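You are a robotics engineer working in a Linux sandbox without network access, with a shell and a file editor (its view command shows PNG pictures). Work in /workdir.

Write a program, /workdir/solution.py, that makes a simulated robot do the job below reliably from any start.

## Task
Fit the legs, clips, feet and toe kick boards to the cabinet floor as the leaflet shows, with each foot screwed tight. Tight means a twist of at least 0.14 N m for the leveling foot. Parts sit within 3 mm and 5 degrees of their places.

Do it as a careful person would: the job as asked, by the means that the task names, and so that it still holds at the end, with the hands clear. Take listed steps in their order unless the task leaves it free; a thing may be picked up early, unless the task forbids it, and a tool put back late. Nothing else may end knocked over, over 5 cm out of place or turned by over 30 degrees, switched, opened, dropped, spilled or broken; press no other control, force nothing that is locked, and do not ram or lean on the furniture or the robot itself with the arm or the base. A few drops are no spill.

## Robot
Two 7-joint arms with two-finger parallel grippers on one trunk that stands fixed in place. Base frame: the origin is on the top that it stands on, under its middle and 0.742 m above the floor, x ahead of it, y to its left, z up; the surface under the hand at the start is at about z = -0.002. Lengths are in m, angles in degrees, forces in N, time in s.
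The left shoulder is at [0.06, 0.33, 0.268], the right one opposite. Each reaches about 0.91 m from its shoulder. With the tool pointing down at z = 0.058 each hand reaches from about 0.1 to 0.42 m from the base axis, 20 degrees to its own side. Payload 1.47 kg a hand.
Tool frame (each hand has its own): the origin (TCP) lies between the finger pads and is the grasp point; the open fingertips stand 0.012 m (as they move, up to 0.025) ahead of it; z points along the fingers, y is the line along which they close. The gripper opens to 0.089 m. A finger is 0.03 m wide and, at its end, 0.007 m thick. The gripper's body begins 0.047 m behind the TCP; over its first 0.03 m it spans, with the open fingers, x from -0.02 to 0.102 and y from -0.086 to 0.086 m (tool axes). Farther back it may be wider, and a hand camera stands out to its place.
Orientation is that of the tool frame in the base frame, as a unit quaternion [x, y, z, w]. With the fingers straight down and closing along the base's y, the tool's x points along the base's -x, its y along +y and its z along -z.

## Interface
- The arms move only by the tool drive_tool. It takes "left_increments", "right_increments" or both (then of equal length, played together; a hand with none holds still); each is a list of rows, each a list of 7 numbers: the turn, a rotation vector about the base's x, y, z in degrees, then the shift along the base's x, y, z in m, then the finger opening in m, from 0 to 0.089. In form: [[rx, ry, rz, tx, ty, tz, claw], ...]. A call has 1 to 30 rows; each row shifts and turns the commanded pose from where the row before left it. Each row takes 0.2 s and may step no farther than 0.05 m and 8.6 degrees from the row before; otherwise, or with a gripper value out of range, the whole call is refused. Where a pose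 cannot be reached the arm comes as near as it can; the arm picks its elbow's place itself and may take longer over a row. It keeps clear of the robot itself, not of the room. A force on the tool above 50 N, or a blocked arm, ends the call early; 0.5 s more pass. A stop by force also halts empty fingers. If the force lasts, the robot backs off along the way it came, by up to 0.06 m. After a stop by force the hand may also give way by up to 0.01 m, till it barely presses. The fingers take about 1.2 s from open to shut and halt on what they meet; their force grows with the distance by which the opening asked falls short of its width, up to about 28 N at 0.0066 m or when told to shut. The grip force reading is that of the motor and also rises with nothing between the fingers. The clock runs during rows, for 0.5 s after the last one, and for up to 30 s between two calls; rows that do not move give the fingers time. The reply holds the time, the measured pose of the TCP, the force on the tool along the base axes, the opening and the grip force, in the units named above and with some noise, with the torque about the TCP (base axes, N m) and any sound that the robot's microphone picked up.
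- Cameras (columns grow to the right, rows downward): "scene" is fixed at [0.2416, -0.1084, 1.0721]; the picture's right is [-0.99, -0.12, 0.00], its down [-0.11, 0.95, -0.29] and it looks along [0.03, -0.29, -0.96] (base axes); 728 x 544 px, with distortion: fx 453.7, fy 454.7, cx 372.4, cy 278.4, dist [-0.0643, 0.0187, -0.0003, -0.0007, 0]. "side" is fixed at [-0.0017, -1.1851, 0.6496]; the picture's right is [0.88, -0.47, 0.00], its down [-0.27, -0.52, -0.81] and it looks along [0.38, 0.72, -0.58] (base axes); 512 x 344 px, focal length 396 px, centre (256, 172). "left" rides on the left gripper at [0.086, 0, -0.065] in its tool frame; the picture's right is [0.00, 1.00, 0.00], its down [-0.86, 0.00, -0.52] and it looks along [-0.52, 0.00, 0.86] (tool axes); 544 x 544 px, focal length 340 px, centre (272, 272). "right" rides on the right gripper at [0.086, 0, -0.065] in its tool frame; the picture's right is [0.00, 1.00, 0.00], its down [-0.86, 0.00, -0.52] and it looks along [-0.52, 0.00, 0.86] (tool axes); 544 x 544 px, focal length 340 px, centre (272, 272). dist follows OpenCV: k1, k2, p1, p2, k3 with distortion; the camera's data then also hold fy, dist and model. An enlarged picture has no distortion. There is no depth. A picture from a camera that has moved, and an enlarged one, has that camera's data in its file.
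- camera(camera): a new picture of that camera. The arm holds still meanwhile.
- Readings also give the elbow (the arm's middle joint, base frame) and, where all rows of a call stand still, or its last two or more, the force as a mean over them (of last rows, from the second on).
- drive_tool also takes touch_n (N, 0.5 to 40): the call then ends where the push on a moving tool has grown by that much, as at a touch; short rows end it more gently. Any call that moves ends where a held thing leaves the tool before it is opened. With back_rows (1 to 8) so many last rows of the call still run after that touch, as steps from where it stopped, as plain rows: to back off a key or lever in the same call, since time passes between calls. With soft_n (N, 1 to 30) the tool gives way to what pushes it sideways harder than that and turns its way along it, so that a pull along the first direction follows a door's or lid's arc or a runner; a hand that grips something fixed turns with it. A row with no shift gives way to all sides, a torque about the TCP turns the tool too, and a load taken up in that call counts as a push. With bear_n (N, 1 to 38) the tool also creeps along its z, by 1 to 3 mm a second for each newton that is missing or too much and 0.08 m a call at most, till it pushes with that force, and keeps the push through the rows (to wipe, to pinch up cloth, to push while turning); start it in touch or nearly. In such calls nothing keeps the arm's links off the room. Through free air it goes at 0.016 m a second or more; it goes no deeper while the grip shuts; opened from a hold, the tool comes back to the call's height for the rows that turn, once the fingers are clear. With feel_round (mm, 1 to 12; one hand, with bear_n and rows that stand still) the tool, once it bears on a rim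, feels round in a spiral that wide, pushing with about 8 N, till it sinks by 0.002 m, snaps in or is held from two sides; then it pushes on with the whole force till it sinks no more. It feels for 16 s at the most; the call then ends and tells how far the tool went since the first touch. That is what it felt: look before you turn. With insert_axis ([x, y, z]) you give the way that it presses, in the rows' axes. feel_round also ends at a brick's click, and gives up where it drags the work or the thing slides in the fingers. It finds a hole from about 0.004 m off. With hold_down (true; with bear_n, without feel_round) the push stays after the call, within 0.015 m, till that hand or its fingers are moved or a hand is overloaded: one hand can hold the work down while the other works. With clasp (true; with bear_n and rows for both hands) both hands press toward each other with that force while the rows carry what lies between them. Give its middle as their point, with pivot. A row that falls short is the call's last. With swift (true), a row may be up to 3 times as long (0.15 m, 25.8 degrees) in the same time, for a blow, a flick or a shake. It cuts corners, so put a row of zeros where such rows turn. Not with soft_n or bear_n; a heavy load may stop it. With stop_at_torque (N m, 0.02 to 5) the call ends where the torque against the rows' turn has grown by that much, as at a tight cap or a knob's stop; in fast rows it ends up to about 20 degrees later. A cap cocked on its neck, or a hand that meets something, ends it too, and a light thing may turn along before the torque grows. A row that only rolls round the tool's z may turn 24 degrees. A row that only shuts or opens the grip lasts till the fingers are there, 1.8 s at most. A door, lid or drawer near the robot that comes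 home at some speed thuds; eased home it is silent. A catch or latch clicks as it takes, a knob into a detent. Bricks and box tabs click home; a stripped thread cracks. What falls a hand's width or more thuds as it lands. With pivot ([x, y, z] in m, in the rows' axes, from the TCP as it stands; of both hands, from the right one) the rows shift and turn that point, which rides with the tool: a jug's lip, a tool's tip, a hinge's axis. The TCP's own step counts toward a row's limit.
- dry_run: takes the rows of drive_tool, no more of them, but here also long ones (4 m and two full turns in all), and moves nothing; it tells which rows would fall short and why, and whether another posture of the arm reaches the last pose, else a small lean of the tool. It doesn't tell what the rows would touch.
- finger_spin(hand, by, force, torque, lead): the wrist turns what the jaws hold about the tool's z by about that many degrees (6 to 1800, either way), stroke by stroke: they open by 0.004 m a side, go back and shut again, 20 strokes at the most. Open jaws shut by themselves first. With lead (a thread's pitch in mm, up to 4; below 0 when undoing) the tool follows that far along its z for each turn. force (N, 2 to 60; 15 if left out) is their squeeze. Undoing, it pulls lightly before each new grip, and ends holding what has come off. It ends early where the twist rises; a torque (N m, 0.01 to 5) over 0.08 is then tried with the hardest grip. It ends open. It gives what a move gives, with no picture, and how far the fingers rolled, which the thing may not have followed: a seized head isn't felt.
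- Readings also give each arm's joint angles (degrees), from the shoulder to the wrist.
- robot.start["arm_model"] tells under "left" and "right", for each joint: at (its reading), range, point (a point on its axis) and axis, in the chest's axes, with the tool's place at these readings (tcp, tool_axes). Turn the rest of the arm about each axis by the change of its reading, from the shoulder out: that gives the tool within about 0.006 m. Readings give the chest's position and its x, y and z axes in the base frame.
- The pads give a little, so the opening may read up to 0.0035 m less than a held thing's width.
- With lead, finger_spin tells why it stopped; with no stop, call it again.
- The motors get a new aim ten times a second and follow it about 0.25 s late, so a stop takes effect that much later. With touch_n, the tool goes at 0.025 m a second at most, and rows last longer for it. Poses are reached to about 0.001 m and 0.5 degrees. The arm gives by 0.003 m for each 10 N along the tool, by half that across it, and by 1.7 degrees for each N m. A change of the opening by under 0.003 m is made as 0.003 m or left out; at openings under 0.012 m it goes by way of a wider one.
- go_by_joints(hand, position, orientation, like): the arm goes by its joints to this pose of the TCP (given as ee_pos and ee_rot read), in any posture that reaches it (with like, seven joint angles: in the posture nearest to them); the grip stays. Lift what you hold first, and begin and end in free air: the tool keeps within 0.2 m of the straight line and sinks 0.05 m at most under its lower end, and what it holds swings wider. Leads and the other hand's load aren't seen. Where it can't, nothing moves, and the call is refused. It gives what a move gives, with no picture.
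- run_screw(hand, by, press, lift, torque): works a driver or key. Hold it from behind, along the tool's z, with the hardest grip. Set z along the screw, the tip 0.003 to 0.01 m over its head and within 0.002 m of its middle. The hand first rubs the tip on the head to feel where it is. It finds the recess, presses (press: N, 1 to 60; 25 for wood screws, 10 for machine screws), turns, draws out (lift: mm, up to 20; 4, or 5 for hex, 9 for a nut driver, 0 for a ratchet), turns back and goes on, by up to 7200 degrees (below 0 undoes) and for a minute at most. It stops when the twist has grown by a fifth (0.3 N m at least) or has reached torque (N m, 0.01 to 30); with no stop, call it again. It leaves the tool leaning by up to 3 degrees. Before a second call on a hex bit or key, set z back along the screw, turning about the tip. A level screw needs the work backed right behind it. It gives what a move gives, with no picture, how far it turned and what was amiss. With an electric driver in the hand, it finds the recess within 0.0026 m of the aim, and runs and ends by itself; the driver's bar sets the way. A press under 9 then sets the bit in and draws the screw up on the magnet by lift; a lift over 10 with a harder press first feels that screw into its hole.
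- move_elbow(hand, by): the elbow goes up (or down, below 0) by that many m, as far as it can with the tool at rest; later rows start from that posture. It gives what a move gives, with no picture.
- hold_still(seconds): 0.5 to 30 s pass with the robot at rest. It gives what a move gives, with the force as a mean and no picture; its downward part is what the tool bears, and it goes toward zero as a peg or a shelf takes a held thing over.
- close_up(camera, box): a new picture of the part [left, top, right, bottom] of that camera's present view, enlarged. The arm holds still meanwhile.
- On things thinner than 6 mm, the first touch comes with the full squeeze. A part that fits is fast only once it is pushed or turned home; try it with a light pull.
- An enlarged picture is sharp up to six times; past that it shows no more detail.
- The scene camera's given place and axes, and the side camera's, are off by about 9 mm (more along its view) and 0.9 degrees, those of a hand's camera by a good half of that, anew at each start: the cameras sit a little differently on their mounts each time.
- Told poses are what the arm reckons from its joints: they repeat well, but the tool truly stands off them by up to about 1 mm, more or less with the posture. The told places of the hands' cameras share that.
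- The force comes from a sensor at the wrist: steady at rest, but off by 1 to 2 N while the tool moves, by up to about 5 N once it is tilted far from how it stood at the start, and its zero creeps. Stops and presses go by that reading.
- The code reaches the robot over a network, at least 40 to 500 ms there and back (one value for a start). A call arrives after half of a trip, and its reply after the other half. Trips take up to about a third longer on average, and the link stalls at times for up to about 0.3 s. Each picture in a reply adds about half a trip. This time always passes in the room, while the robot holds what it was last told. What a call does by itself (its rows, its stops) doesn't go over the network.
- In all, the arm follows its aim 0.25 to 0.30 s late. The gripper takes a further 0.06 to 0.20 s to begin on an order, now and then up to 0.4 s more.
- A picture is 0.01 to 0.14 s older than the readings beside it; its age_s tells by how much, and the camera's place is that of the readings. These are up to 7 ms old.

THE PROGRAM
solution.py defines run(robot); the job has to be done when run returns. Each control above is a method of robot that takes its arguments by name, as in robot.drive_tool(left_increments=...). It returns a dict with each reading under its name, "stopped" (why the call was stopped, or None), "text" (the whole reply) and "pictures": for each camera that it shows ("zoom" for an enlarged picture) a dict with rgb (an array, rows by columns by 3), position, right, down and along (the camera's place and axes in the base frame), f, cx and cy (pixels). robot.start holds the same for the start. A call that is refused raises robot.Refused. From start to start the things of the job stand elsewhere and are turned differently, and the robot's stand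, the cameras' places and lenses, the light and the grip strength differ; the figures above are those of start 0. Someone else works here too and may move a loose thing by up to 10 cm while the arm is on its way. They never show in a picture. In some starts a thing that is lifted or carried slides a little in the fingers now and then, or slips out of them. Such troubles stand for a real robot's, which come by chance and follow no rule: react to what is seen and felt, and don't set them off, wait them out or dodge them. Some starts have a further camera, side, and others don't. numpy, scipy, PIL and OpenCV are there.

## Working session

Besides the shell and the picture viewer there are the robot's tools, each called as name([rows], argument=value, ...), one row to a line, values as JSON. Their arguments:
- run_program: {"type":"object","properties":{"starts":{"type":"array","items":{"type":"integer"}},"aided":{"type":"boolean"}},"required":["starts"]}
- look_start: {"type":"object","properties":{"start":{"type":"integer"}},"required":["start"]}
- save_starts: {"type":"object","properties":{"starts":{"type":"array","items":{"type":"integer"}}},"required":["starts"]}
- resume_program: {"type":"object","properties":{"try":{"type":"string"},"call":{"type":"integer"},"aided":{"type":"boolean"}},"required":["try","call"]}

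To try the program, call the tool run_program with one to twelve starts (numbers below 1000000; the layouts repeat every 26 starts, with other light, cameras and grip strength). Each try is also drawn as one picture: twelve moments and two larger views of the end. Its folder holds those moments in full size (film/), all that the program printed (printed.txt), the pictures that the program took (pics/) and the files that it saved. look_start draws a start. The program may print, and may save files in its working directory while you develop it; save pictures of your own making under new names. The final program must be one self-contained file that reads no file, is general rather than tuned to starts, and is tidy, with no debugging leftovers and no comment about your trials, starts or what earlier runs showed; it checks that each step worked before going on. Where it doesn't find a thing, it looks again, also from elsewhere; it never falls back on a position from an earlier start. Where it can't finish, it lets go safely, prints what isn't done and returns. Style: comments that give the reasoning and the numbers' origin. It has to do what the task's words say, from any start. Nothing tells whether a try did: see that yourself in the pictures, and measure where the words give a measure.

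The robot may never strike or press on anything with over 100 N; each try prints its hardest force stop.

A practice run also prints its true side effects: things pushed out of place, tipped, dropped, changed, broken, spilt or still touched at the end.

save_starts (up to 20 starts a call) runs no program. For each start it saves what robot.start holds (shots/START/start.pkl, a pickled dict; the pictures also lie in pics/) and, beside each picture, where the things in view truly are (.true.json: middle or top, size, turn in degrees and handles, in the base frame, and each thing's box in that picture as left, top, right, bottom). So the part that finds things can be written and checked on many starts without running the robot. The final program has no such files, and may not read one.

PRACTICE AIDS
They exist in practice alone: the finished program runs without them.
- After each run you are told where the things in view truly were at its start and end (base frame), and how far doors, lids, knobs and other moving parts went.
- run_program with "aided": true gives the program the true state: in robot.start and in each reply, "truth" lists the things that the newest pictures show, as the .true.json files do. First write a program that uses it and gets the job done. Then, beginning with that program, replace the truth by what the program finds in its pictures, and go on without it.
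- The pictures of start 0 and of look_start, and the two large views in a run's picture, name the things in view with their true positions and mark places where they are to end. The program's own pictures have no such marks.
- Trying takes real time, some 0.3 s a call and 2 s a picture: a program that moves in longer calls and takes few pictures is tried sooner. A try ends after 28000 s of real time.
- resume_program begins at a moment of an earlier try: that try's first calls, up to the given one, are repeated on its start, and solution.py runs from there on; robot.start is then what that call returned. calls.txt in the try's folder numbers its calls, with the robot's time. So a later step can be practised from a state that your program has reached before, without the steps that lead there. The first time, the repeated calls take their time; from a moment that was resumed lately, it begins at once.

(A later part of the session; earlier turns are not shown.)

```bash
cd /workdir && cat src/40_vision.py src/45_scene.py
```

```text
# ---------------------------------------------------------------- seeing

# Colours as ranges of log(red / green), log(blue / green) and log(green), less the green mat's:
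# that takes out the light and the camera's cast. Read from pictures of each material.
COLOURS = {'mat': ((-0.10, -0.05, -1.0), (0.05, 0.03, 0.4)),
           'wood': ((0.18, -0.45, -0.8), (0.50, -0.14, 0.8)),
           'black': ((0.13, 0.03, -3.0), (0.25, 0.14, 0.05)),
           'grey': ((0.11, 0.06, -0.1), (0.22, 0.14, 0.5)),
           'white': ((0.12, -0.02, 0.35), (0.25, 0.17, 1.2))}
COLOUR_FADE = np.float32([0.06, 0.05, 0.3])  # Beyond its range a colour fades out over this.
ABOVE = np.array([0, 0, 3000.0])
CORNERS = np.array(list(itertools.product((-1, 1), repeat=3)))


def tones(rgb):
    red, green, blue = cv2.split(np.log(cv2.GaussianBlur(np.float32(rgb), (0, 0), 0.9) + 4))
    # Near the top of the scale (log 259 = 5.55) things are brighter than they read.
    return np.dstack([red - green, blue - green, green + 2 * np.maximum(green - 5.4, 0)])


def faint(brightness):
    """The step in grey levels that counts as half an edge; the grain makes a third of it."""
    return 3 + 0.065 * brightness


def sample(image, pixels):
    """The image at these sub-pixel places (a 2D array of them)."""
    return cv2.remap(image, np.float32(pixels), None, cv2.INTER_LINEAR,
                     borderMode=cv2.BORDER_REPLICATE)


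def told_pose(picture):
    pose = shift(*1000 * np.array(picture['position']))
    axes = np.array([picture['right'], picture['down'], picture['along']]).T
    pose[:3, :3] = Rotation.from_matrix(axes).as_matrix()
    return pose


class Camera:
    """A hand's camera: where it is said to sit, how far it is off that, and how it shows the mat."""

    def __init__(self, picture, tool):
        self.mount = inv(tool) @ told_pose(picture)
        self.error = np.eye(4)
        self.mats = []

    def mat_tone(self, tone):
        """The cast stays the same, but the exposure changes from picture to picture."""
        tone = tone[::4, ::4]
        green = (tone[..., 0] + tone[..., 1] < -0.18) & (tone[..., 0] < -0.06)
        if green.mean() > 0.15 or not self.mats:
            self.mats.append(np.median(tone[green], 0))
        return np.float32([*np.median(self.mats, 0)[:2], self.mats[-1][2]])


class View:
    """A picture, with the robot's own parts (balls) marked in it."""

    def __init__(self, picture, camera, balls):
        self.camera, self.told = camera, told_pose(picture)
        # The told centre counts from the picture's corner, OpenCV from its first pixel's middle.
        self.f, self.centre = picture['f'], np.array([picture['cx'], picture['cy']]) - 0.5
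        self.shape = picture['rgb'].shape[1::-1]
        tone = tones(picture['rgb'])
        self.tone = tone - camera.mat_tone(tone)
        # Grey parts can be just as bright as the mat, so hue gets more weight than brightness.
        mix = np.float32([[0.33, 0.33, 0.33], [1.5, -1.5, 0], [0, -0.8, 0.8]])
        self.image = cv2.GaussianBlur(np.float32(picture['rgb']), (0, 0), 0.7) @ mix.T
        self.balls = balls
        self.mark_robot()

    def mark_robot(self):
        self.robot_depth = np.full(self.tone.shape[:2], 1e4, np.float32)
        pixels, depths = self.project(self.balls[:, :3])
        for i in np.argsort(-depths):
            radius = 1.15 * self.balls[i, 3]
            if depths[i] > 2 * radius and np.abs(pixels[i]).max() < 5000:
                cv2.circle(self.robot_depth, tuple(map(int, pixels[i])),
                           int(radius * self.f / depths[i]), float(depths[i]), -1)

    def pose(self):
        return self.told @ self.camera.error

    def project(self, points):
        pose = self.pose()
        local = (points - pose[:3, 3]) @ pose[:3, :3]
        return local[..., :2] / np.maximum(local[..., 2:], 1) * self.f + self.centre, local[..., 2]

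    def sees(self, points, blocks=()):
        """Which points are in the picture and hidden neither by the robot nor by these blocks."""
        pixels, depths = self.project(points)
        seen = ((pixels > 4) & (pixels < np.subtract(self.shape, 5))).all(1) & (depths > 20)
        if seen.any():
            seen &= depths < sample(self.robot_depth, pixels[None].round())[0]
            eye, middle = self.pose()[:3, 3], points.mean(0)
            line, spread = unit(middle - eye), norm(points - middle, axis=1).max()
            for block in blocks:
                off = block.pose[:3, 3] - eye
                if norm(off - off @ line * line) < spread + norm(block.half):
                    seen &= ~block.hides(points, eye, -0.5)
        return seen

    def likeness(self, colour, pixels=None):
        """From 0 to 1, how well the picture has this colour: all over, or at these places."""
        tone = self.tone if pixels is None else sample(self.tone, pixels)
        low, high = np.float32(COLOURS[colour])
        beyond = np.maximum(low - tone, tone - high) / COLOUR_FADE
        return np.clip(1 - np.maximum(np.maximum(beyond[..., 0], beyond[..., 1]), beyond[..., 2]),
                       0, 1)

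    def outline(self, kind, pose, blocks):
        if not self.sees(apply(pose, kind.skin[::7])).any():
            return (), ()
        points, across = kind.outline(pose, self.pose()[:3, 3])
        seen = self.sees(points, blocks)
        return points[seen], across[seen]

    def evidence(self, kind, known, table):
        """For the coarse search, a small picture and the matrix that projects into it. It holds
        the kind's colour, the heading of level edges (as cosine and sine of twice the angle) and
        a weight, which is 0 on the robot and on what the known things account for."""
        weight = self.robot_depth > 5000
        for thing in known:
            covered = np.zeros(weight.shape, np.uint8)
            for block in thing.blocks():
                pixels, depths = self.project(apply(block.pose, block.half * CORNERS))
                if depths.min() > 10 and block.pose[2, 3] > table:
                    cv2.fillConvexPoly(covered, cv2.convexHull(np.int32(pixels)), 1)
            if kind.colour not in thing.kind.marks and thing.kind is not LEAFLET:
                covered[cv2.dilate(self.likeness(kind.colour), np.ones((7, 7))) > 0.5] = 0
            weight &= cv2.dilate(covered, np.ones((3, 3))) == 0
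        pose = self.pose()
        size = min(int(self.shape[0] * (pose[2, 3] - table) / self.f * 2 / kind.grain), 544)
        scale = size / self.shape[0]
        image, like, weight = (cv2.resize(np.float32(each), None, fx=scale, fy=scale,
                                          interpolation=cv2.INTER_AREA)
                               for each in (self.image, self.likeness(kind.colour), weight))
        f, (cx, cy) = self.f * scale, (self.centre + 0.5) * scale - 0.5
        v, u = np.indices(like.shape, np.float32)[..., None]
        du, dv = cv2.Sobel(image, -1, 1, 0) / 4, cv2.Sobel(image, -1, 0, 1) / 4
        right, down, along = np.complex64(pose[0, :3] + 1j * pose[1, :3])
        edge = ((du * right + dv * down - (du * (u - cx) + dv * (v - cy)) / f * along) ** 2).sum(2)
        edge /= np.abs(edge) + faint(image[..., 0]) ** 2
        return (np.float32(np.dstack([like, edge.real, edge.imag, weight > 0]) * weight[..., None]),
                np.array([[f, 0, cx], [0, f, cy], [0, 0, 1]]) @ inv(pose)[:3])

    def find_edges(self, points, across, colour, reach):
        """For each point: how far across (mm) the picture's edge is, how clear it is (0 to 1)
        and how large a pixel is there. Near edges with the thing's colour inside are preferred."""
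        pixel = self.project(points)[1] / self.f
        reach = np.maximum(reach, 2.5 * pixel)
        count = int(np.clip(np.median(reach / pixel), 5, 30))
        steps = np.arange(-count - 1, count + 2) / count
        offsets = steps * reach[:, None]
        pixels = self.project(points[:, None] + offsets[..., None] * across[:, None])[0]
        # The contrast over two pixels, averaged along the edge to quieten the grain.
        way = unit(pixels[:, -1:] - pixels[:, :1])
        side = 2 * way[..., ::-1] * [1, -1]
        span = way * np.maximum(reach / count / pixel, 1)[:, None, None]
        contrast = norm(sum(sample(self.image, pixels + k * side + span)
                            - sample(self.image, pixels + k * side - span)
                            for k in (-1, 0, 1)), axis=2) / 3
        before, here, after = contrast[:, :-2], contrast[:, 1:-1], contrast[:, 2:]
        weak = faint(sample(self.image, pixels[:, 1:-1])[..., 0])
        clear = (here >= before) * (here > after) * here ** 2 / (here ** 2 + weak ** 2)
        inside = self.likeness(colour, pixels[:, 1:-1] - 1.5 * span)
        pick = (clear * (0.5 + inside) * np.exp(-1.5 * steps[1:-1] ** 2)).argmax(1)
        pick = np.arange(len(points)), pick
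        peak = (before - after)[pick] / (2 * (before + after - 2 * here)[pick] - 1e-6)
        return offsets[:, 1:-1][pick] + np.clip(peak, -1, 1) * reach / count, clear[pick], pixel


def levers(frame, points, across):
    """How far each point goes across its edge for a unit step in each of a frame's six ways."""
    points, across = (points - frame[:3, 3]) @ frame[:3, :3], across @ frame[:3, :3]
    return np.c_[across, np.radians(np.cross(points, across))]


def fit(kind, pose, views, blocks, play, reaches, frame=None, cameras=()):
    """Moves a thing till its edges lie on those in the views (Gauss-Newton), and returns its pose.

    play: how far off it may be in the six ways of `frame` (by default level, at its middle).
    reaches: how far to look for edges in each round.  cameras: their errors are fitted too.
    """
    frame = shift(*Thing(kind, pose).middle()) if frame is None else frame
    # The task gives a hand camera's error as about 5 mm and 0.5 degrees.
    firmness = np.concatenate([play, *[(4, 4, 4, 0.5, 0.5, 0.5)] * len(cameras)]) ** -2.0
    state = np.concatenate([np.zeros(6), *[step_to(np.eye(4), each.error) for each in cameras]])
    in_frame = inv(frame) @ pose
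    for reach in reaches:
        rows, misses, weights, scales = [], [], [], []
        for view in views:
            points, across = view.outline(kind, pose, blocks)
            if len(points) < 8:
                continue
            miss, clear, pixel = view.find_edges(points, across, kind.colour, reach)
            rows.append(np.hstack([levers(frame, points, across),
                                   *[-levers(view.pose(), points, across) * (each is view.camera)
                                     for each in cameras]]))
            misses.append(miss)
            # An edge is found to about a pixel, and the shapes are right to about 0.3 mm.
            weights.append(clear / (pixel ** 2 + 0.3 ** 2))
            scales.append(np.maximum(reach / 3, 0.7 * pixel))
        if not rows:
            break
        rows = np.vstack(rows)
        misses, weights, scales = map(np.concatenate, (misses, weights, scales))
        step = np.zeros(len(state))
        for width in (3, 1.5, 1, 1):  # Edges that disagree with the rest count less and less.
            weighted = rows.T * weights / (1 + ((misses - rows @ step) / scales / width) ** 2) ** 2
            step = np.linalg.solve(weighted @ rows + np.diag(firmness),
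                                   weighted @ misses - firmness * state)
        state += step
        pose = frame @ moved(np.eye(4), state[:6]) @ in_frame
        for camera, error in zip(cameras, state[6:].reshape(-1, 6)):
            camera.error = moved(np.eye(4), error)
    return pose


def edge_match(kind, pose, views, blocks, rough=False):
    """From 0 to 1, how much of the thing's outline the views show in place."""
    slack = kind.grain * (0.75 if rough else 0.25)
    # Edges are summed by their heading, so that one long line doesn't pass for a whole outline.
    # A handful of points proves nothing either, so ten misses are added.
    found, wanted = np.zeros((2, 2)), 5 * np.eye(2)
    for view in views:
        points, across = view.outline(kind, pose, blocks)
        if len(points) >= 8:
            miss, clear, pixel = view.find_edges(points, across, kind.colour, 2 * slack)
            hits = clear * np.exp(-0.5 * (miss / np.maximum(pixel, slack)) ** 2)
            found += across[:, :2].T * hits @ across[:, :2]
            wanted += across[:, :2].T @ across[:, :2]
    return np.sqrt(abs(det(found)) / det(wanted))


def match(kind, pose, views, blocks, rough=False):
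    """From 0 to 1, how well the views show the thing there: edges in place, and colours right."""
    views = [view for view in views if view.sees(apply(pose, kind.skin[::7])).any()]
    shares = []
    for colour in kind.marks:
        values = []
        for view in views:
            marks = kind.tops(colour, pose, view.pose()[:3, 3])
            marks = marks[view.sees(marks, blocks)]
            if len(marks):
                values.extend(view.likeness(colour, view.project(marks[None])[0])[0])
        shares += [np.mean(values)] if values else []
    return edge_match(kind, pose, views, blocks, rough) * np.mean(shares or [0])


def guesses(kind, views, known, table, area):
    """For each way that a kind of thing can lie, its likeliest poses in an area (two corners).

    The views are laid over each other on level planes. On the plane through a real edge or top
    face they agree, and there the thing's outline is tried at each place and heading.
    """
    grain = kind.grain
    rim = int(kind.size * 0.75 / grain) + 2
    low = np.array(area[0]) - rim * grain
    nx, ny = (np.subtract(area[1], area[0]) / grain).astype(int) + 1
    evidence = [view.evidence(kind, known, table) for view in views]

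    @functools.cache
    def plane(level):
        grid = np.array([[grain, 0, low[0]], [0, grain, low[1]],
                         [0, 0, table + level * grain], [0, 0, 1]])
        *sums, weight = cv2.split(sum(
            cv2.warpPerspective(image, lens @ grid, (nx + 2 * rim, ny + 2 * rim),
                                flags=cv2.INTER_LINEAR | cv2.WARP_INVERSE_MAP)
            for image, lens in evidence))
        return np.array(sums) / (weight + 0.5)

    def at(points):
        for i, j, level in np.round(points / grain).astype(int) + [rim, rim, 0]:
            yield plane(level)[:, j:j + ny, i:i + nx]

    for rest in kind.rests:
        points, across = kind.outline(rest, ABOVE)
        tops = kind.tops(kind.colour, rest, ABOVE)[:24]
        some = np.random.default_rng(0).permutation(len(points))[:70]
        period = 360 / kind.spins if abs(rest[2, 2]) > 0.99 else 360
        best, best_yaw = np.zeros((2, ny, nx), np.float32)
        for yaw in np.arange(0, period, np.degrees(3 * grain / kind.size)):
            spin = turn('z', yaw)
            angles = np.float32(2 * (np.arctan2(across[some, 1], across[some, 0]) + np.radians(yaw)))
            edges = sum(cell[1] * np.cos(angle) + cell[2] * np.sin(angle)
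                        for cell, angle in zip(at(apply(spin, points[some])), angles)) / len(some)
            score = edges * sum(cell[0] for cell in at(apply(spin, tops))) / len(tops)
            best_yaw[score > best] = yaw
            best = np.maximum(best, score)
        peaks = np.argwhere((best == cv2.dilate(best, np.ones((7, 7)))) & (best > 0.04))
        yield [shift(area[0][0] + i * grain, area[0][1] + j * grain, table)
               @ turn('z', float(best_yaw[j, i])) @ rest
               for j, i in peaks[np.argsort(-best[tuple(peaks.T)])[:80]]]
# ---------------------------------------------------------------- what is where

# What stands on the table at the robot's own place, sized from pictures: the camera pole with
# its foot and bracket, and each arm's flange and cable plug.
FIXTURES = [cylinder(104, -20, 48, -5), box(185, 56, -20, 104, -30),
            cylinder(46, 0, 1000).at(shift(-8, 0, 100) @ turn('y', -11.7))]
FIXTURES += [block for y in (-330, 330)
             for block in (cylinder(128, -20, 25, 60, y), box(70, 70, -20, 110, -5, y))]

WORK_AREA = (-70, -950), (560, 560)  # As far as the arms reach with the tool down.
FRONT_AREA = (400, -950), (800, 900)  # Behind the work, where the leaflets are propped up.
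CONVINCING = 0.3  # Real things match by 0.4 to 0.8, chance likenesses by less than this.
ON_TABLE = 1, 1, 0, 0, 0, 1  # In which of the six ways a thing on the table can be off.


class Scene:
    """The things on the table, as last seen."""

    def __init__(self):
        self.things = []
        self.table = 0.0
        self.floor = self.mat = None
        self.unseen = [box(600, 2400, 0, 275, 740)]  # Room for leaflets, till they are found.

    def all(self, kind):
        return [thing for thing in self.things if thing.kind is kind]

    def loose(self, kind):
        return [thing for thing in self.all(kind) if thing.seat is None]

    def free_seats(self, kind):
        return [seat for seat in SEATS[kind]
                if not any(thing.seat is seat for thing in self.things)]

    def blocks(self, *without):
        return FIXTURES + self.unseen + [block for thing in self.things if thing not in without
                                         for block in thing.blocks()]

    def obstacles(self, *without):
        return self.blocks(*without) + [box(3000, 3000, -99, self.table - 1)]

    def skyline(self, *without, top=np.inf):
        """What long moves avoid: also the height of a board all over, since things get moved."""
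        return self.blocks(*without) + [box(3000, 3000, -99, min(self.table + 100, top))]

    def height(self, thing):
        """How far a part that is set in stands above its seat."""
        return thing.pose[2, 3] - self.floor.pose[2, 3] - thing.seat[2, 3]

    def forget(self, thing):
        """Drops a thing, and with a fitted one those that were on top of it."""
        self.things = [other for other in self.things if other is not thing and (
            thing.seat is None or other.seat is None or other.seat[2, 3] < thing.seat[2, 3]
            or not np.allclose(other.seat[:2, 3], thing.seat[:2, 3]))]

    def move(self, thing, pose):
        for fitted in self.things if thing is self.floor else ():
            if fitted.seat is not None:
                fitted.pose = pose @ inv(thing.pose) @ fitted.pose
        thing.pose = pose

    def confirm(self, thing, views):
        """Whether the views show a thing about where it was; if so, its pose is updated."""
        kind, blocks = thing.kind, self.blocks(thing)
        if thing.seat is None:
            score, pose = settle(kind, thing.pose, views, blocks)
        else:
            score, pose = settle_over(kind, self.floor.pose @ thing.seat, views, blocks)
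        if score > CONVINCING:
            self.move(thing, pose)
            if pose[2, 2] < 0:
                thing.seat, thing.home = None, False
            thing.home = thing.home and self.height(thing) < 4.5  # Heights are seen to 2 mm.
        # Fitted parts hide and shade each other, and one that was felt home needs less proof.
        return score > CONVINCING / (1 + thing.home)

    def sightings(self, thing, views):
        """How many of the views are near enough to a thing, and would show most of its top."""
        tops = thing.kind.tops(thing.kind.colour, thing.pose, thing.pose[:3, 3] + ABOVE)
        return sum(view.sees(tops, self.blocks(thing)).mean() > 0.6
                   for view in views if apart(view.pose(), thing.pose) < 600)

    def refresh(self, views, area):
        """Drops what the views ought to show and don't, and searches for all that is missing."""
        floor = self.floor
        if not self.confirm(floor, views) and self.sightings(floor, views) > 1:
            for pose in next(guesses(FLOOR, views, [], self.table, square(floor.middle(), 150)))[:1]:
                score, pose = settle(FLOOR, pose, views, FIXTURES)
                if score > CONVINCING:
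                    self.move(floor, pose @ turn('z', 180 * (pose[:, 0] @ floor.pose[:, 0] < 0)))
        for thing in list(self.things):
            # A fitted clip is mostly hidden, but it can go nowhere without its leg.
            stays = thing.kind in (FLOOR, LEAFLET) or (thing.kind is CLIP and thing.home)
            if not stays and self.sightings(thing, views) > 1 and not self.confirm(thing, views):
                self.forget(thing)
        for kind in SEATS:
            for seat in self.free_seats(kind):
                thing = Thing(kind, floor.pose @ seat)
                thing.seat = seat
                if len(self.all(kind)) < kind.count and self.confirm(thing, views):
                    self.things.append(thing)
        for kind in BOARD, STAND, HOLDER, LEG, CLIP, FOOT:
            self.search(kind, views, area)
        for kind in SEATS:
            self.search(kind, views, square(floor.middle(), 160), level=18)

    def complete(self):
        return all(len(self.all(kind)) == kind.count for kind in SEATS)

    def taken(self, kind, pose):
        """Whether a known thing is already where this one would be."""
        tops = kind.tops(kind.colour, pose, pose[:3, 3] + ABOVE)
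        alike = [block for thing in self.all(kind) for block in thing.blocks()]
        return (np.mean(clearance(tops[:, None], np.zeros(1), self.blocks()) < 2) > 0.3
                or np.mean(clearance(apply(pose, kind.skin)[:, None], np.zeros(1), alike) < 1) > 0.05)

    def search(self, kind, views, area, level=0):
        """Adds the things of a kind that the views show and that aren't known yet."""
        missing = kind.count - len(self.all(kind))
        found = []
        for poses in guesses(kind, views, self.things, self.table + level, area) if missing else ():
            poses = [pose for pose in poses if not self.taken(kind, pose)][:15]
            poses.sort(key=lambda pose: -match(kind, pose, views, self.blocks(), rough=True))
            for pose in poses[:missing + 2]:
                best = settle(kind, pose, views, self.blocks())
                for twin in kind.twins if best[0] > CONVINCING / 2 else ():
                    other = best[1] @ twin
                    if apply(other, kind.skin)[:, 2].min() > self.table - 5:
                        best = max(best, settle(kind, other, views, self.blocks()), key=first)
                found.append(best)
        for score, pose in sorted(found, key=first, reverse=True):
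            if (score > CONVINCING and len(self.all(kind)) < kind.count
                    and not self.taken(kind, pose)):
                self.things.append(Thing(kind, pose))
        if 0 < kind.count - len(self.all(kind)) < missing:
            self.search(kind, views, area, level)  # Clear finds may have crowded out faint ones.


def right_way_round(pose, views, blocks):
    """A leg's pose, turned end for end if the views show that its hole is at the other end."""
    ring = turn('z', np.arange(0, 360, 45))[:, :3, 0]
    face = np.vstack([5 * ring, 12 * ring / np.abs(ring).max(1, keepdims=True)]) + [0, 0, 85]

    def holes(end):
        points = apply(end, face)
        for view in views:
            sight = view.pose()[:3, 3] - points[0]
            # The 16 mm hole has to span 3.5 pixels. In log brightness it is then darker than the
            # face round it by 0.3 and more, the middle of a plain end by 0.15 at most.
            if (16 * view.f * sight @ end[:3, 2] > 3.5 * sight @ sight
                    and view.sees(points, blocks).all()):
                tone = sample(view.tone, view.project(points[None])[0])[0, :, 2]
                yield min(np.median(tone[8:]) - np.percentile(tone[:8], 30), 0.5) - 0.22

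    return max(pose, pose @ shift(z=85) @ turn('y', 180), key=lambda end: sum(holes(end)))


def settle(kind, pose, views, blocks):
    """From a rough pose on the table to the best one near it; returns its match first."""
    reaches = kind.grain * np.array([2, 1.5, 1, 0.5, 0.3])
    pose = fit(kind, pose, views, blocks, 3 * np.array(ON_TABLE) + 0.003, reaches)
    if kind is LEG:
        pose = right_way_round(pose, views, blocks)
    score = match(kind, pose, views, blocks)
    if kind in SEATS and score > CONVINCING / 2 and len(views) > 2:
        # A part may lean on something. With three more ways to fit it always matches a bit better.
        leaning = fit(kind, pose, views, blocks, [3] * 6, reaches[1:])
        better = match(kind, leaning, views, blocks)
        if better > 1.15 * score:
            return better, leaning
    return score, pose


def settle_over(kind, seated, views, blocks):
    """The same for a part in its seat, or anywhere on the straight way into it."""
    pose = max((seated @ shift(z=height) for height in range(0, ENTRY[kind], 4)),
               key=lambda pose: match(kind, pose, views, blocks, rough=True))
    pose = fit(kind, pose, views, blocks, (0.3, 0.3, 1, 0.003, 0.003, 1), (5, 3, 2, 1, 1))
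    if kind is LEG:
        pose = right_way_round(pose, views, blocks)
    return match(kind, pose, views, blocks), pose


def square(point, half):
    return point[:2] - half, point[:2] + half
```

```bash
cd /workdir && cat src/50_motion.py src/60_looking.py
```

```text
# ---------------------------------------------------------------- moving

# The least clearances. The tool reaches a pose to 1 mm and things are located to about 1 mm; the
# elbow gets only to within some degrees of the posture asked; and the robot refuses to bring a
# hand any nearer to its own links.
HAND_ROOM, ARM_ROOM, SELF_ROOM = 2.5, 15.0, 12.0
TRAVEL_ROOM = 22.0  # Extra on long moves, which cut corners.
# The arms' columns as the robot reckons them, sized from where dry_run refuses to go.
COLUMNS = [cylinder(*size, 60, y) for y in (-330, 330)
           for size in ((116, 0, 300), (143, 34, 100), (126, 100, 160))]


def elbow_up(postures):
    """Postures with the elbow low, at the side or behind, are hard to get into and out of."""
    return (np.abs(postures[:, 2]) < 70) & (postures[:, 1] > -80)


class Mover:
    """Moves the arms clear of the things in the scene; the robot itself doesn't."""

    def __init__(self, robot, scene):
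        self.robot, self.scene = robot, scene
        self.arms = [Arm('right', -1), Arm('left', 1)]
        self.busy = self.arms[0]  # The one that moved last.
        self.random = np.random.default_rng(0)
        for arm in self.arms:
            arm.read(robot.start)

    def other(self, arm):
        return self.arms[arm is self.arms[0]]

    def call(self, control, **arguments):
        try:
            reply = getattr(self.robot, control)(**arguments)
        except self.robot.Refused as refusal:
            raise Refusal(f'{control} was refused: {refusal}') from None
        for arm in self.arms if 'left_ee_pos' in reply else ():
            arm.read(reply)
        for arm in self.arms:
            if arm.held and arm.width < arm.grip.width / 2:
                lost, arm.held = arm.held, None
                self.scene.things.remove(lost)
                raise Setback(f'a {lost.kind.name} slipped out of the fingers')
            if arm.held:
                arm.held.pose = arm.tool @ inv(arm.grip.tool)
        return reply

    def drive(self, arm, *ends, pace=25.0, swing=8.0, **guards):
        """Straight tool moves through these poses, `pace` mm or `swing` degrees a row at most.
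        Returns whether one of the guards (options of drive_tool) ended them."""
        rows = []
        for start, end in zip((arm.tool, *ends), ends):
            step = step_to(start, end)
            count = int(max(norm(step[:3]) / pace, norm(step[3:]) / swing) - 1e-6) + 1
            rows += [np.r_[step[3:] / count, step[:3] / count / 1000, arm.opening / 1000]] * count
        for i in range(0, len(rows), 30):
            increments = {f'{arm.name}_increments': np.round(rows[i:i + 30], 6).tolist()}
            stopped = self.call('drive_tool', **increments, **guards)['stopped']
            if stopped and not guards:
                raise Setback(stopped)
            if stopped:
                return True
        return False

    def rise(self, arm, height, **options):
        return self.drive(arm, shift(z=height) @ arm.tool, **options)

    def lift_clear(self, arm):
        """Goes straight up till the hand and its load are above all things on the table."""
        height = self.scene.table + 150 - apply(arm.tool, arm.load()[:, :3])[:, 2].min()
        if self.room(arm, arm.joints, arm.load(), self.scene.unseen) < 0:
            height = max(height, 60)
        if height > 0:
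            self.rise(arm, height, pace=12)

    def roll(self, arm, angle, **options):
        """Turns the tool about the upright through it, anticlockwise from above."""
        count = int(np.ceil(abs(angle) / options['swing']))
        return self.drive(arm, *[moved(arm.tool, [0, 0, 0, 0, 0, angle * (i + 1) / count])
                                 for i in range(count)], **options)

    def fingers(self, arm, opening):
        arm.opening = opening
        self.drive(arm, arm.tool)

    def room(self, arm, postures, balls, blocks, now=False):
        """For each posture, the clearance to spare with these balls in the hand. The other arm is
        taken as it stands `now`, or else as parked."""
        frames = arm.frames(postures)
        hand = apply(frames[:, 6], balls[:, :3]), balls[:, 3]
        other = self.other(arm)
        there = other.frames(other.joints if now else other.parked)
        other_balls = hand_balls(WIDEST)[::3]
        other_hand = apply(there[:, 6], other_balls[:, :3]), other_balls[:, 3]
        links = arm.shells(frames, range(1, 6))
        wrist, shoulder = arm.shells(frames, (4, 5)), arm.shells(frames, (0, 1))
        own = np.min([clearance(*hand, COLUMNS),
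                      ball_gap(*hand, *arm.shells(frames, range(1, 5))),
                      ball_gap(*wrist, *shoulder) - SELF_ROOM,
                      ball_gap(*hand, *other.shells(there)) - FAR / 2,
                      ball_gap(*links, *other.shells(there)) - FAR,
                      ball_gap(*links, *other_hand) - FAR], 0)
        return np.min([own - SELF_ROOM, clearance(*links, blocks) - ARM_ROOM,
                       clearance(*hand, blocks) - HAND_ROOM], 0)

    def room_to(self, arm, tool):
        """The clearance to spare at the end of a straight move from where the arm is."""
        path = arm.follow(arm.joints, tool)
        if path is None:
            return -FAR
        return self.room(arm, path[-1], hand_balls(arm.width), self.scene.obstacles(arm.held))[0]

    def reach(self, arm, poses, balls, blocks):
        """A joint path for a straight move from the first pose to the last, and the clearance that
        it has to spare; or None. It is worked out backward, since the end is the tight part."""
        postures = arm.postures(poses[-1])
        postures = postures[elbow_up(postures)]
        # With joints 3 and 5 near zero the elbow is highest and the wrist far from its stops.
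        strain = (np.abs(postures) @ [0.05, 0, 0.3, 0, 0.1, 0, 0]
                  + np.maximum(np.abs(postures[:, [3, 6]]) - [172, 150], 0) @ [3, 1])
        for batch in np.array_split(np.argsort(strain), len(strain) // 50 + 1):
            room = self.room(arm, postures[batch], balls, blocks) if len(batch) else batch
            order = np.argsort(strain[batch] - 2 * np.minimum(room, TRAVEL_ROOM))
            for posture in postures[batch[order[room[order] >= 0]]][:20:4]:
                path = arm.follow(posture, poses[0])
                spare = -1 if path is None else self.room(arm, path, balls, blocks).min()
                if (spare >= 0 and elbow_up(path).all()
                        and all(np.abs(path[-1] - each).max() > 15 for each in arm.refused)):
                    return path[::-1], spare
        return None

    def route(self, arm, goal, straight):
        """The postures to pass on the way to `goal`: none if it may go `straight` and can, else the
        shortest clear chain through random ones round both ends, most with the hand higher up."""
        balls = arm.load()
        lowest = apply(arm.frames([arm.joints, goal])[:, 6], balls[:, :3])[..., 2].min()
        blocks = self.scene.skyline(arm.held, top=lowest - TRAVEL_ROOM)
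        start = arm.joints
        nodes = start + self.random.choice([0, 0.5, 1], (240, 1)) * (goal - start)
        nodes += (self.random.normal([0, -15, 0, -25, 0, 35, 0], [20, 20, 10, 25, 20, 25, 40],
                                     nodes.shape) * self.random.uniform(0.2, 1.2, (240, 1)))
        nodes = np.clip(nodes, LOWEST + 10, HIGHEST - 10)
        downward = arm.frames(nodes)[:, 6, 2, 2] < -0.5
        room = functools.partial(self.room, arm, balls=balls, blocks=blocks, now=True)
        ends = room([start, goal])

        def clear(a, b):
            way = np.linspace(a, b, int(np.abs(b - a).max() / 3) + 2)
            # A tight end is left gradually: a quarter mm more for each degree away from it.
            needed = [spare - 3 + np.abs(way - end).max(1) / 4
                      for end, spare in zip((start, goal), ends)]
            return (room(way) >= np.minimum(np.min(needed, 0), TRAVEL_ROOM)).all()

        if straight and clear(start, goal):
            return [goal]
        roomy = room(nodes) > min(TRAVEL_ROOM, ends.min() + 10)
        nodes = np.vstack([start, goal, nodes[downward & roomy]])
        # A stop on the way takes as long as 40 degrees of travel.
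        costs = np.abs(nodes[:, None] - nodes).max(2) + 40
        costs[0, 1] = costs[1, 0] = np.inf
        checked = set()
        while len(checked) < 400:
            before = dijkstra(costs, indices=1, return_predecessors=True)[1]
            chain = [0]
            while chain[-1] > 1 or len(chain) == 1:
                chain.append(before[chain[-1]])
            if chain[-1] < 0:
                break
            for a, b in zip(chain, chain[1:]):
                if (a, b) not in checked:
                    checked.add((a, b))
                    if not clear(nodes[a], nodes[b]):
                        costs[a, b] = costs[b, a] = np.inf
                        break
            else:
                return list(nodes[chain[1:]])
        return None

    def swing_through(self, arm, stops):
        """Goes by the joints through these postures; False if the robot refuses one."""
        while stops:
            tools = arm.frames(np.linspace(arm.joints, stops[0], 9))[:, 6]
            way = tools[:, :3, 3]
            # go_by_joints takes another way if the tool strays 200 mm or sags 50 mm on this one.
            strays = norm(np.cross(way - way[0], unit(way[-1] - way[0])), axis=1).max()
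            if strays > 150 or way[:, 2].min() < way[[0, -1], 2].min() - 35:
                stops.insert(0, (arm.joints + stops[0]) / 2)
                continue
            try:
                reply = self.call(
                    'go_by_joints', hand=arm.name, position=(way[-1] / 1000).tolist(),
                    orientation=Rotation.from_matrix(tools[-1, :3, :3]).as_quat().tolist(),
                    like=(stops.pop(0) * arm.signs).tolist())
            except Refusal:
                return False
            if reply['stopped']:
                raise Setback(reply['stopped'])
        return True

    def travel(self, arm, goal):
        """Brings an arm to a posture, with whatever its hand holds. The arms take turns."""
        if goal is not arm.parked:
            self.park(self.other(arm))
        self.busy = arm
        for attempt in range(6):
            stops = self.route(arm, goal, straight=not attempt)
            if stops and self.swing_through(arm, stops):
                self.call('hold_still', seconds=0.5)  # The arm is not quite at rest yet.
                return
        arm.refused.append(goal)
        raise Refusal(f'the {arm.name} arm has no clear way')

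    def park(self, arm):
        if apart(arm.tool, arm.frames(arm.parked)[0, 6]) > 20:
            self.travel(arm, arm.parked)
# ---------------------------------------------------------------- looking

# Places for the hand cameras (x, y, z) with the tool's yaw and lean. Between them they show all
# that the arms can reach from at least three sides, also behind boards and beside the arms' feet.
STATIONS = {
    'right': [(110, -660, 430, -90, 20), (330, -770, 450, -130, 20), (320, -610, 420, 170, 20),
              (540, -640, 520, -100, 20), (520, -380, 520, -20, 20), (320, -460, 420, 0, 15),
              (320, -290, 420, 70, 20), (320, -120, 420, 150, 20), (170, -90, 430, 90, 15)],
    'left': [(300, 450, 450, 20, 20), (500, 270, 520, 90, 20), (330, 200, 420, 0, 15),
             (170, 90, 430, -90, 15), (320, 40, 420, -170, 20), (480, -40, 520, -90, 20),
             (290, -200, 430, -10, 20)]}


class Watcher:
    """Keeps the scene up to date. Only the hand cameras are used: they show finer detail than the
    fixed ones, and their errors can be measured by turning them."""

    def __init__(self, scene, mover):
        self.mover, self.scene = mover, scene
        self.cameras = {arm: Camera(mover.robot.start['pictures'][arm.name], arm.tool)
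                        for arm in mover.arms}

    def picture(self, arm):
        picture = self.mover.call('camera', camera=arm.name)['pictures'][arm.name]
        return View(picture, self.cameras[arm],
                    np.vstack([each.balls() for each in self.mover.arms]))

    def visit(self, arm, tools):
        """The views with the tool at those of these poses that it can get to."""
        views = []
        for tool in tools:
            found = self.mover.reach(arm, [tool], arm.load(), self.scene.skyline(arm.held))
            if found:
                with contextlib.suppress(Refusal):
                    self.mover.travel(arm, found[0][0])
                    views.append(self.picture(arm))
        return views

    def sweep(self):
        """Views of the whole table."""
        views = []
        for arm in self.mover.arms[::-1]:
            back = shift(*-self.cameras[arm].mount[:3, 3])
            views += self.visit(arm, [shift(x, y, z) @ down(yaw, lean) @ back
                                      for x, y, z, yaw, lean in STATIONS[arm.name]])
        return views

    def map_mat(self, views):
        """Points on the table, each with how far the work mat reaches all round it. What shows in
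        another colour, and isn't a part, may be tape or someone else's."""
        points = np.dstack(np.mgrid[40:560:10, -950:560:10, 0:1]) + [0, 0, self.scene.table]
        flat = points.reshape(-1, 3)
        mat = sum(view.likeness('mat', view.project(points)[0]).ravel() * view.sees(flat)
                  for view in views) > 1.5
        parts = [block for kind in SEATS for part in self.scene.all(kind) for block in part.blocks()]
        mat |= clearance(flat[:, None], np.zeros(1), parts) < 20
        depth = distance_transform_edt(np.pad(mat.reshape(points.shape[:2]), 1), 10)[1:-1, 1:-1]
        return np.c_[flat, depth.ravel()]

    def around(self, arm, point, distance, count):
        """Views of a point from up to `count` sides that differ as much as they can."""
        # The point comes above the picture's middle, where the fingers don't hide it.
        ahead = apply(self.cameras[arm].mount, distance * np.array([0, -0.25, 1]))[0]
        options = []
        for lean, yaw in itertools.product((0, -20), range(0, 360, 30)):
            tool = shift(*point) @ down(yaw, lean) @ shift(*-ahead)
            found = self.mover.reach(arm, [tool], arm.load(), self.scene.skyline(arm.held))
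            if found and found[1] > TRAVEL_ROOM / 2:
                options.append((found[0][0, 6], tool))
        chosen = options[:1]
        while len(chosen) < min(count, len(options)):
            chosen.append(max(options, key=lambda option: min(
                norm(step_to(option[1], tool)[3:]) for _, tool in chosen)))
        chosen.sort(key=first, reverse=bool(arm.joints[6] > 0))
        return self.visit(arm, [tool for _, tool in chosen])

    def look_again(self, point):
        """Looks round a point and then, if a part is still missing, at the whole table."""
        views = []
        for arm in sorted(self.mover.arms, key=lambda arm: norm(arm.tool[:3, 3] - point)):
            if len(views) < 3:
                views += self.around(arm, point, 400, 4)
        if views:
            self.scene.refresh(views, square(point, 260))
        if not self.scene.complete():
            self.scene.refresh(views + self.sweep(), WORK_AREA)

    def feel_table(self):
        """The table's height, from a touch on the bare middle of the 18 mm cabinet floor."""
        floor = self.scene.floor
        for arm, yaw in itertools.product(self.mover.arms, range(0, 360, 30)):
            tool = floor.pose @ shift(z=18 + fingertip(0)) @ down(yaw)
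            found = self.mover.reach(arm, [shift(z=140) @ tool, shift(z=18) @ tool], hand_balls(0),
                                     self.scene.obstacles())
            if found and found[1] > TRAVEL_ROOM / 2:
                self.mover.travel(arm, found[0][0])
                arm.opening = 0
                self.mover.drive(arm, shift(z=18) @ tool, pace=15)
                if not self.mover.rise(arm, -36, pace=2, touch_n=3):
                    raise Setback('the cabinet floor was not felt where it was seen')
                height = arm.tool[2, 3] - fingertip(0) - 18
                self.mover.rise(arm, 140)
                self.mover.fingers(arm, WIDEST)
                return height
        raise Setback('the cabinet floor is out of reach')

    def calibrate(self, views, height_play):
        """Fits the cabinet floor and both cameras' errors at once: no other errors make one pose
        agree with views from all sides."""
        floor = self.scene.floor
        floor.pose = fit(FLOOR, floor.pose, views, FIXTURES, (20, 20, height_play, 0.003, 0.003, 5),
                         (16, 12, 8, 5, 3, 2, 1, 1), cameras=list(self.cameras.values()))
        self.scene.table = floor.pose[2, 3]

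    def survey(self):
        """Finds the cabinet floor, the cameras' errors, the table's height and all the things."""
        scene = self.scene
        views = self.sweep()
        rough = next(guesses(FLOOR, views, [], scene.table, WORK_AREA))
        if not rough:
            raise Setback('the cabinet floor is not to be seen')
        scene.floor = Thing(FLOOR, rough[0])
        scene.things = [scene.floor]
        self.calibrate(views, 0.003)
        for arm in self.mover.arms[::-1]:
            views += self.around(arm, scene.floor.middle(), 290, 4)
        # A camera that sits higher on the hand looks just like a lower table; a touch tells which.
        scene.floor.pose[2, 3] = self.feel_table()
        self.calibrate(views, 0.003)
        if match(FLOOR, scene.floor.pose, views, FIXTURES) < CONVINCING:
            raise Setback('the views of the cabinet floor do not agree')
        for view in views:
            view.mark_robot()
        scene.unseen = []
        scene.search(LEAFLET, views, FRONT_AREA)
        scene.unseen = [box(600, 800, 0, 275, 740, 860)]  # Their row goes on out of sight.
        for kind in BOARD, STAND, HOLDER, LEG, CLIP, FOOT:
            scene.search(kind, views, WORK_AREA)
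        scene.mat = self.map_mat(views)
```

```bash
cd /workdir && cat src/70_grips.py
```

```text
# ---------------------------------------------------------------- choosing grips

GAPE = 16.0  # The fingers come down this much wider than the thing.


class Grip(namedtuple('Grip', 'tool width fits')):
    """The tool's pose in a thing's frame and the width between the pads. A grip that `fits` is
    good for fitting the thing, the others only for setting it down where it is easier to take."""

    def opening(self):
        return min(self.width + GAPE, WIDEST) if self.width else 0

    def balls(self):
        return np.vstack([hand_balls(self.width), hand_balls(self.opening())])


def grip_at(point, yaw, lean, beyond, width, fits, aside=0):
    """A grip with the fingertips `beyond` a point of the thing and `aside` from it."""
    return Grip(shift(*point) @ down(yaw, lean) @ shift(aside, 0, beyond - fingertip(width)),
                width, fits)


def both(*sizes):
    return [sign * size for size in sizes for sign in ((1, -1) if size else (1,))]


def clip_grips():
    """A leaning finger stays back so far that its corner, 15 mm off its middle, is 2.4 mm above
    the table. Only pads beside the middle of the square can push a clip down without cocking it."""
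    spans = (0, 0, 40.2), (10.4, 90, 60.9), (EYE, 0, 15.6)  # Across, lengthwise, and by the eye.
    for (x, yaw, width), aside, lean, side in itertools.product(
            spans, both(0, 10, 18), both(0, 15, 25, 35, 45), (0, 180)):
        beyond = (4.6 - 15 * abs(np.sin(np.radians(lean)))) / np.cos(np.radians(lean))
        # The pad's low corner has to lie well on the side face, or on the tip of the eye.
        off = abs(aside - 0.3 * lean)
        point = apply(shift(x, 0, 7) @ turn('z', yaw + side), np.array([aside, 0, 0]))[0]
        grip = grip_at(point, yaw + side, lean, beyond, width, not x and off < 5)
        balls = hand_balls(width)
        if (off < (12 if x else 19)
                and (CLIP.distance(apply(grip.tool, balls[:, :3])) > balls[:, 3] - 1).all()):
            yield grip


def endwise_grips(height, half, sides):
    """Grips on the two ends of a thing that lies on one of these sides, `half` from its axis."""
    return [Grip(shift(z=height / 2) @ turn('z', side) @ turn('x', 90)
                 @ grip_at((0, 0, half - 15), yaw, lean, 0, height, False).tool, height, False)
            for side in sides for yaw in (0, 180) for lean in both(0, 20, 40)]


# The handiest come first. Leaning grips get at things close to an arm's foot and at things that
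# lie on their side.
GRIPS = {
    LEG: [grip_at((0, 0, 74), 0, lean, 24, 30, True) for lean in both(0, 20, 35, 50)]
    + [grip_at((0, 0, 58), 0, lean, beyond, 30, True) for beyond in (1.5, -4) for lean in both(45)]
    + [grip_at((0, 0, 42.5 + z), 0, lean, -2, 30, False)
       for z in both(0, 20, 38) for lean in both(90, 70, 110, 50, 130)]
    + endwise_grips(85, 15, [0]),
    CLIP: list(clip_grips()) + endwise_grips(14, 20, [0, 90, 180]),
    FOOT: [grip_at((0, 0, 29), 0, lean, 4.5, 43.8, abs(lean) < 40, aside)
           for aside in both(0, 7) for lean in both(0, 15, 30, 51, 70, 90, 105)]
    + [grip_at((0, 0, 8), 0, lean, 2, 14.6, False) for lean in both(135, 122, 148, 165) + [180]]
    + endwise_grips(35, 12, [0]),
    BOARD: [grip_at((x, 0, 85), yaw, lean, 24, 12, True)
            for x in both(0, 25, 50, 75, 100) for lean in both(0, 15, 30) for yaw in (0, 180)],
    FLOOR: [grip_at(place[:3, 3] + [0, 0, 9], yaw, 0, 5, 42, False)
            for place in SOCKETS[:2] for yaw in (0, 90, 180, 270)]}

# How the tool gets to a thing: the thing's pose (one of those that look alike), the posture high
# above it, that at the grip, and how far apart the two are.
Approach = namedtuple('Approach', 'pose high low rise')
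Plan = namedtuple('Plan', 'thing arm grip goal')


class Planner:
    def __init__(self, scene, mover):
        self.scene, self.mover = scene, mover

    def approaches(self, arm, thing, pose, grip):
        """The ways straight down to a thing at this pose, those with most room for the hand first."""
        poses = pose @ turn('z', np.arange(0, 360, 360 / thing.kind.spins))
        tools, balls = poses @ grip.tool, grip.balls()
        # The fingers close about level, and the tool is at most 60 degrees off straight down.
        poses = poses[(np.abs(tools[:, 2, 1]) < 0.14) & (tools[:, 2, 2] < -0.5)]
        if not len(poses):
            return
        centres = apply(poses @ grip.tool, balls[:, :3])
        room = clearance(centres, balls[:, 3], self.scene.blocks(thing))
        roomiest = np.argsort(-np.minimum(room, 20) - clearance(centres, balls[:, 3], COLUMNS) / 4)
        obstacles = self.scene.obstacles(thing)
        for pose in poses[roomiest[room[roomiest] >= HAND_ROOM]]:
            for rise in 140, 90:  # The first lifts a thing over all others.
                tool = pose @ grip.tool
                found = self.mover.reach(arm, [shift(z=rise) @ tool, tool], balls, obstacles)
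                if found:
                    yield Approach(pose, found[0][0], found[0][-1], rise)
                    break

    def stroke(self, arm, foot, posture):
        """How many degrees the tool can turn a foot clockwise from this posture."""
        tool, postures = arm.frames(posture)[0, 6], [posture]
        for angle in range(10, 330, 10):
            path = arm.follow(postures[-1], moved(tool, [0, 0, 0, 0, 0, -angle]))
            if path is None:
                break
            postures.append(path[-1])
        room = self.mover.room(arm, postures, GRIPS[FOOT][0].balls(), self.scene.obstacles(foot))
        return 10 * int(np.argmin(np.r_[room[1:] >= min(room[0], 0), False]))

    def approach(self, arm, thing, pose, grip):
        """The best way down; to a foot on its thread, the one that leaves the longest stroke."""
        ways = self.approaches(arm, thing, pose, grip)
        if thing.kind is FOOT and thing.seat is not None:
            return max(ways, key=lambda way: self.stroke(arm, thing, way.low), default=None)
        return next(ways, None)

    def over(self, seat):
        """Just above a seat, so that the parts that form it are no obstacle to the fingertips."""
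        return shift(z=3) @ self.scene.floor.pose @ seat

    def takes(self, thing, pose, grips):
        """The arms and grips with which a thing can be taken."""
        arms = sorted(self.mover.arms, key=lambda arm: max(
            norm(arm.shoulder - each[:3, 3]) for each in (pose, self.scene.floor.pose)))
        pairs = sorted(((arm, grip) for grip in grips for arm in arms),
                       key=lambda pair: thing.tries.count((pair[0], id(pair[1]))) // 2)
        return ((arm, grip) for arm, grip in pairs if self.approach(arm, thing, pose, grip))

    def regrip(self, thing):
        """A plan for gripping a part in its seat. A foot is screwed by rolling the tool, so it has
        to be held along its axis."""
        grips = [grip for grip in GRIPS[thing.kind] if grip.fits]
        for arm, grip in self.takes(thing, thing.pose, grips[:1] if thing.kind is FOOT else grips):
            return Plan(thing, arm, grip, thing.seat)
        return None

    def direct(self, thing, pose=None):
        """A plan that brings a thing from its pose, or this one, straight to a free seat."""
        pose = thing.pose if pose is None else pose
        for arm, grip in self.takes(thing, pose, [each for each in GRIPS[thing.kind] if each.fits]):
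            # Each arm leaves the other one the seats that are nearest to it.
            other = self.mover.other(arm).shoulder
            for seat in sorted(self.scene.free_seats(thing.kind),
                               key=lambda seat: -norm(self.over(seat)[:3, 3] - other)):
                if self.approach(arm, thing, self.over(seat), grip):
                    return Plan(thing, arm, grip, seat)
        return None

    def spots(self, thing):
        """Places of bare mat to set a thing down on, the roomiest first."""
        points = self.scene.mat[self.scene.mat[:, 3] > thing.kind.size / 2 + 10, :3]
        room = np.min([block.distance(points) for block in self.scene.blocks(thing)]
                      + [norm(points[:, :2] - arm.shoulder[:2], axis=1) - 130
                         for arm in self.mover.arms], 0) - thing.kind.size / 2
        away = norm(points - self.scene.floor.middle(), axis=1)
        chosen = []
        for i in np.argsort(away / 8 - np.minimum(room, 100)):
            if room[i] > 25 and all(norm(points[i] - each) > 60 for each in chosen):
                chosen.append(points[i])
                yield shift(*points[i])

    def resting_place(self, arm):
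        """Where to put a held thing down: as it lay before, on bare mat or else where it lay."""
        thing = arm.held
        rest = max(thing.kind.layings, key=lambda rest: rest[2, :3] @ arm.origin[2, :3])
        for spot, yaw in itertools.product(itertools.islice(self.spots(thing), 6), range(0, 360, 45)):
            goal = spot @ turn('z', yaw) @ rest
            if self.approach(arm, thing, goal, arm.grip):
                return goal
        return arm.origin

    def detour(self, thing):
        """A plan that sets a thing down where it can be fitted from, or at least more upright."""
        kind = thing.kind
        takes = list(itertools.islice(self.takes(thing, thing.pose, GRIPS[kind]), 6))
        spots = list(itertools.islice(self.spots(thing), 10)) if takes else []
        fallback = None
        for rest, spot, yaw in itertools.product(kind.layings, spots, range(0, 360, 45)):
            goal = spot @ turn('z', yaw) @ rest
            for arm, grip in takes:
                if self.approach(arm, thing, goal, grip):
                    if self.direct(thing, goal):
                        return Plan(thing, arm, grip, goal)
                    if goal[2, 2] > thing.pose[2, 2] + 0.3:
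                        fallback = fallback or Plan(thing, arm, grip, goal)
                    break
        return fallback

    def towing(self, thing):
        """A plan that drags a lying part under the shut fingertips to where they can get round it."""
        kind, blocks = thing.kind, self.scene.blocks(thing)
        skin = apply(thing.pose, kind.skin)
        top = shift(*skin[skin[:, 2] > skin[:, 2].max() - 3].mean(0)[:2], skin[:, 2].max() + 3)
        grips = [Grip(inv(thing.pose) @ top @ down(yaw, lean)
                      @ shift(15 * np.sign(lean), 0, -fingertip(0)), 0, False)
                 for lean in both(0, 20, 40) for yaw in range(0, 360, 30)]
        takes = list(itertools.islice(self.takes(thing, thing.pose, grips), 12))
        ways = list(turn('z', np.arange(0, 360, 15))[:, :3, 0]) if takes else []
        for far in range(15, 180, 15):
            # It may brush other things by a few mm: they only steer it.
            ways = [way for way in ways if clearance((skin + far * way + [0, 0, 3])[None],
                                                     np.zeros(len(skin)), blocks)[0] > -3]
            for way in ways:
                goal = shift(*far * way) @ thing.pose
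                if all(any(self.takes(thing, each, GRIPS[kind]))
                       for each in (goal, shift(*-10 * way) @ goal)):
                    for arm, grip in takes:
                        if all(self.approach(arm, thing, shift(*-back * way) @ goal, grip)
                               for back in range(0, far, 20)):
                            return Plan(thing, arm, grip, goal)
        return None

    def hemmed_in(self, thing):
        """Whether a part could no longer be taken once the legs stand in their sockets."""
        unseen = self.scene.unseen
        self.scene.unseen = unseen + [block.at(self.over(seat)) for kind in (LEG, CLIP, FOOT)
                                      for seat in SEATS[kind] for block in kind.blocks]
        free = any(self.takes(thing, thing.pose, GRIPS[thing.kind]))
        self.scene.unseen = unseen
        return not free

    def roomier_floor(self):
        """A plan that slides the cabinet floor away from an arm's foot, or None if it has room.
        The hand can turn freely only from 165 mm off an arm's axis; 40 mm is still in place."""
        floor = self.scene.floor
        seats = np.array([seat[:3, 3] for seat in SEATS[LEG] + SEATS[BOARD]])

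        def cramp(pose):
            nearest = min(norm(apply(pose, seats)[:, :2] - arm.shoulder[:2], axis=1).min()
                          for arm in self.mover.arms)
            return max(165 - nearest, 0) + apart(pose, floor.pose) / 10

        def gap(pose):
            return clearance(apply(pose, FLOOR.skin)[None], np.zeros(len(FLOOR.skin)),
                             self.scene.blocks(floor))[0]

        goals = [shift(*way * far) @ floor.pose for far in (10, 20, 30, 40)
                 for way in turn('z', np.arange(0, 360, 15))[:, :3, 0]]
        for goal in sorted(goals, key=cramp):
            if cramp(goal) > cramp(floor.pose) - 3:
                return None
            if gap(goal) > min(gap(floor.pose), 8):
                for arm, grip in self.takes(floor, floor.pose, GRIPS[FLOOR]):
                    if self.approach(arm, floor, goal, grip):
                        return Plan(floor, arm, grip, goal)
        return None
```

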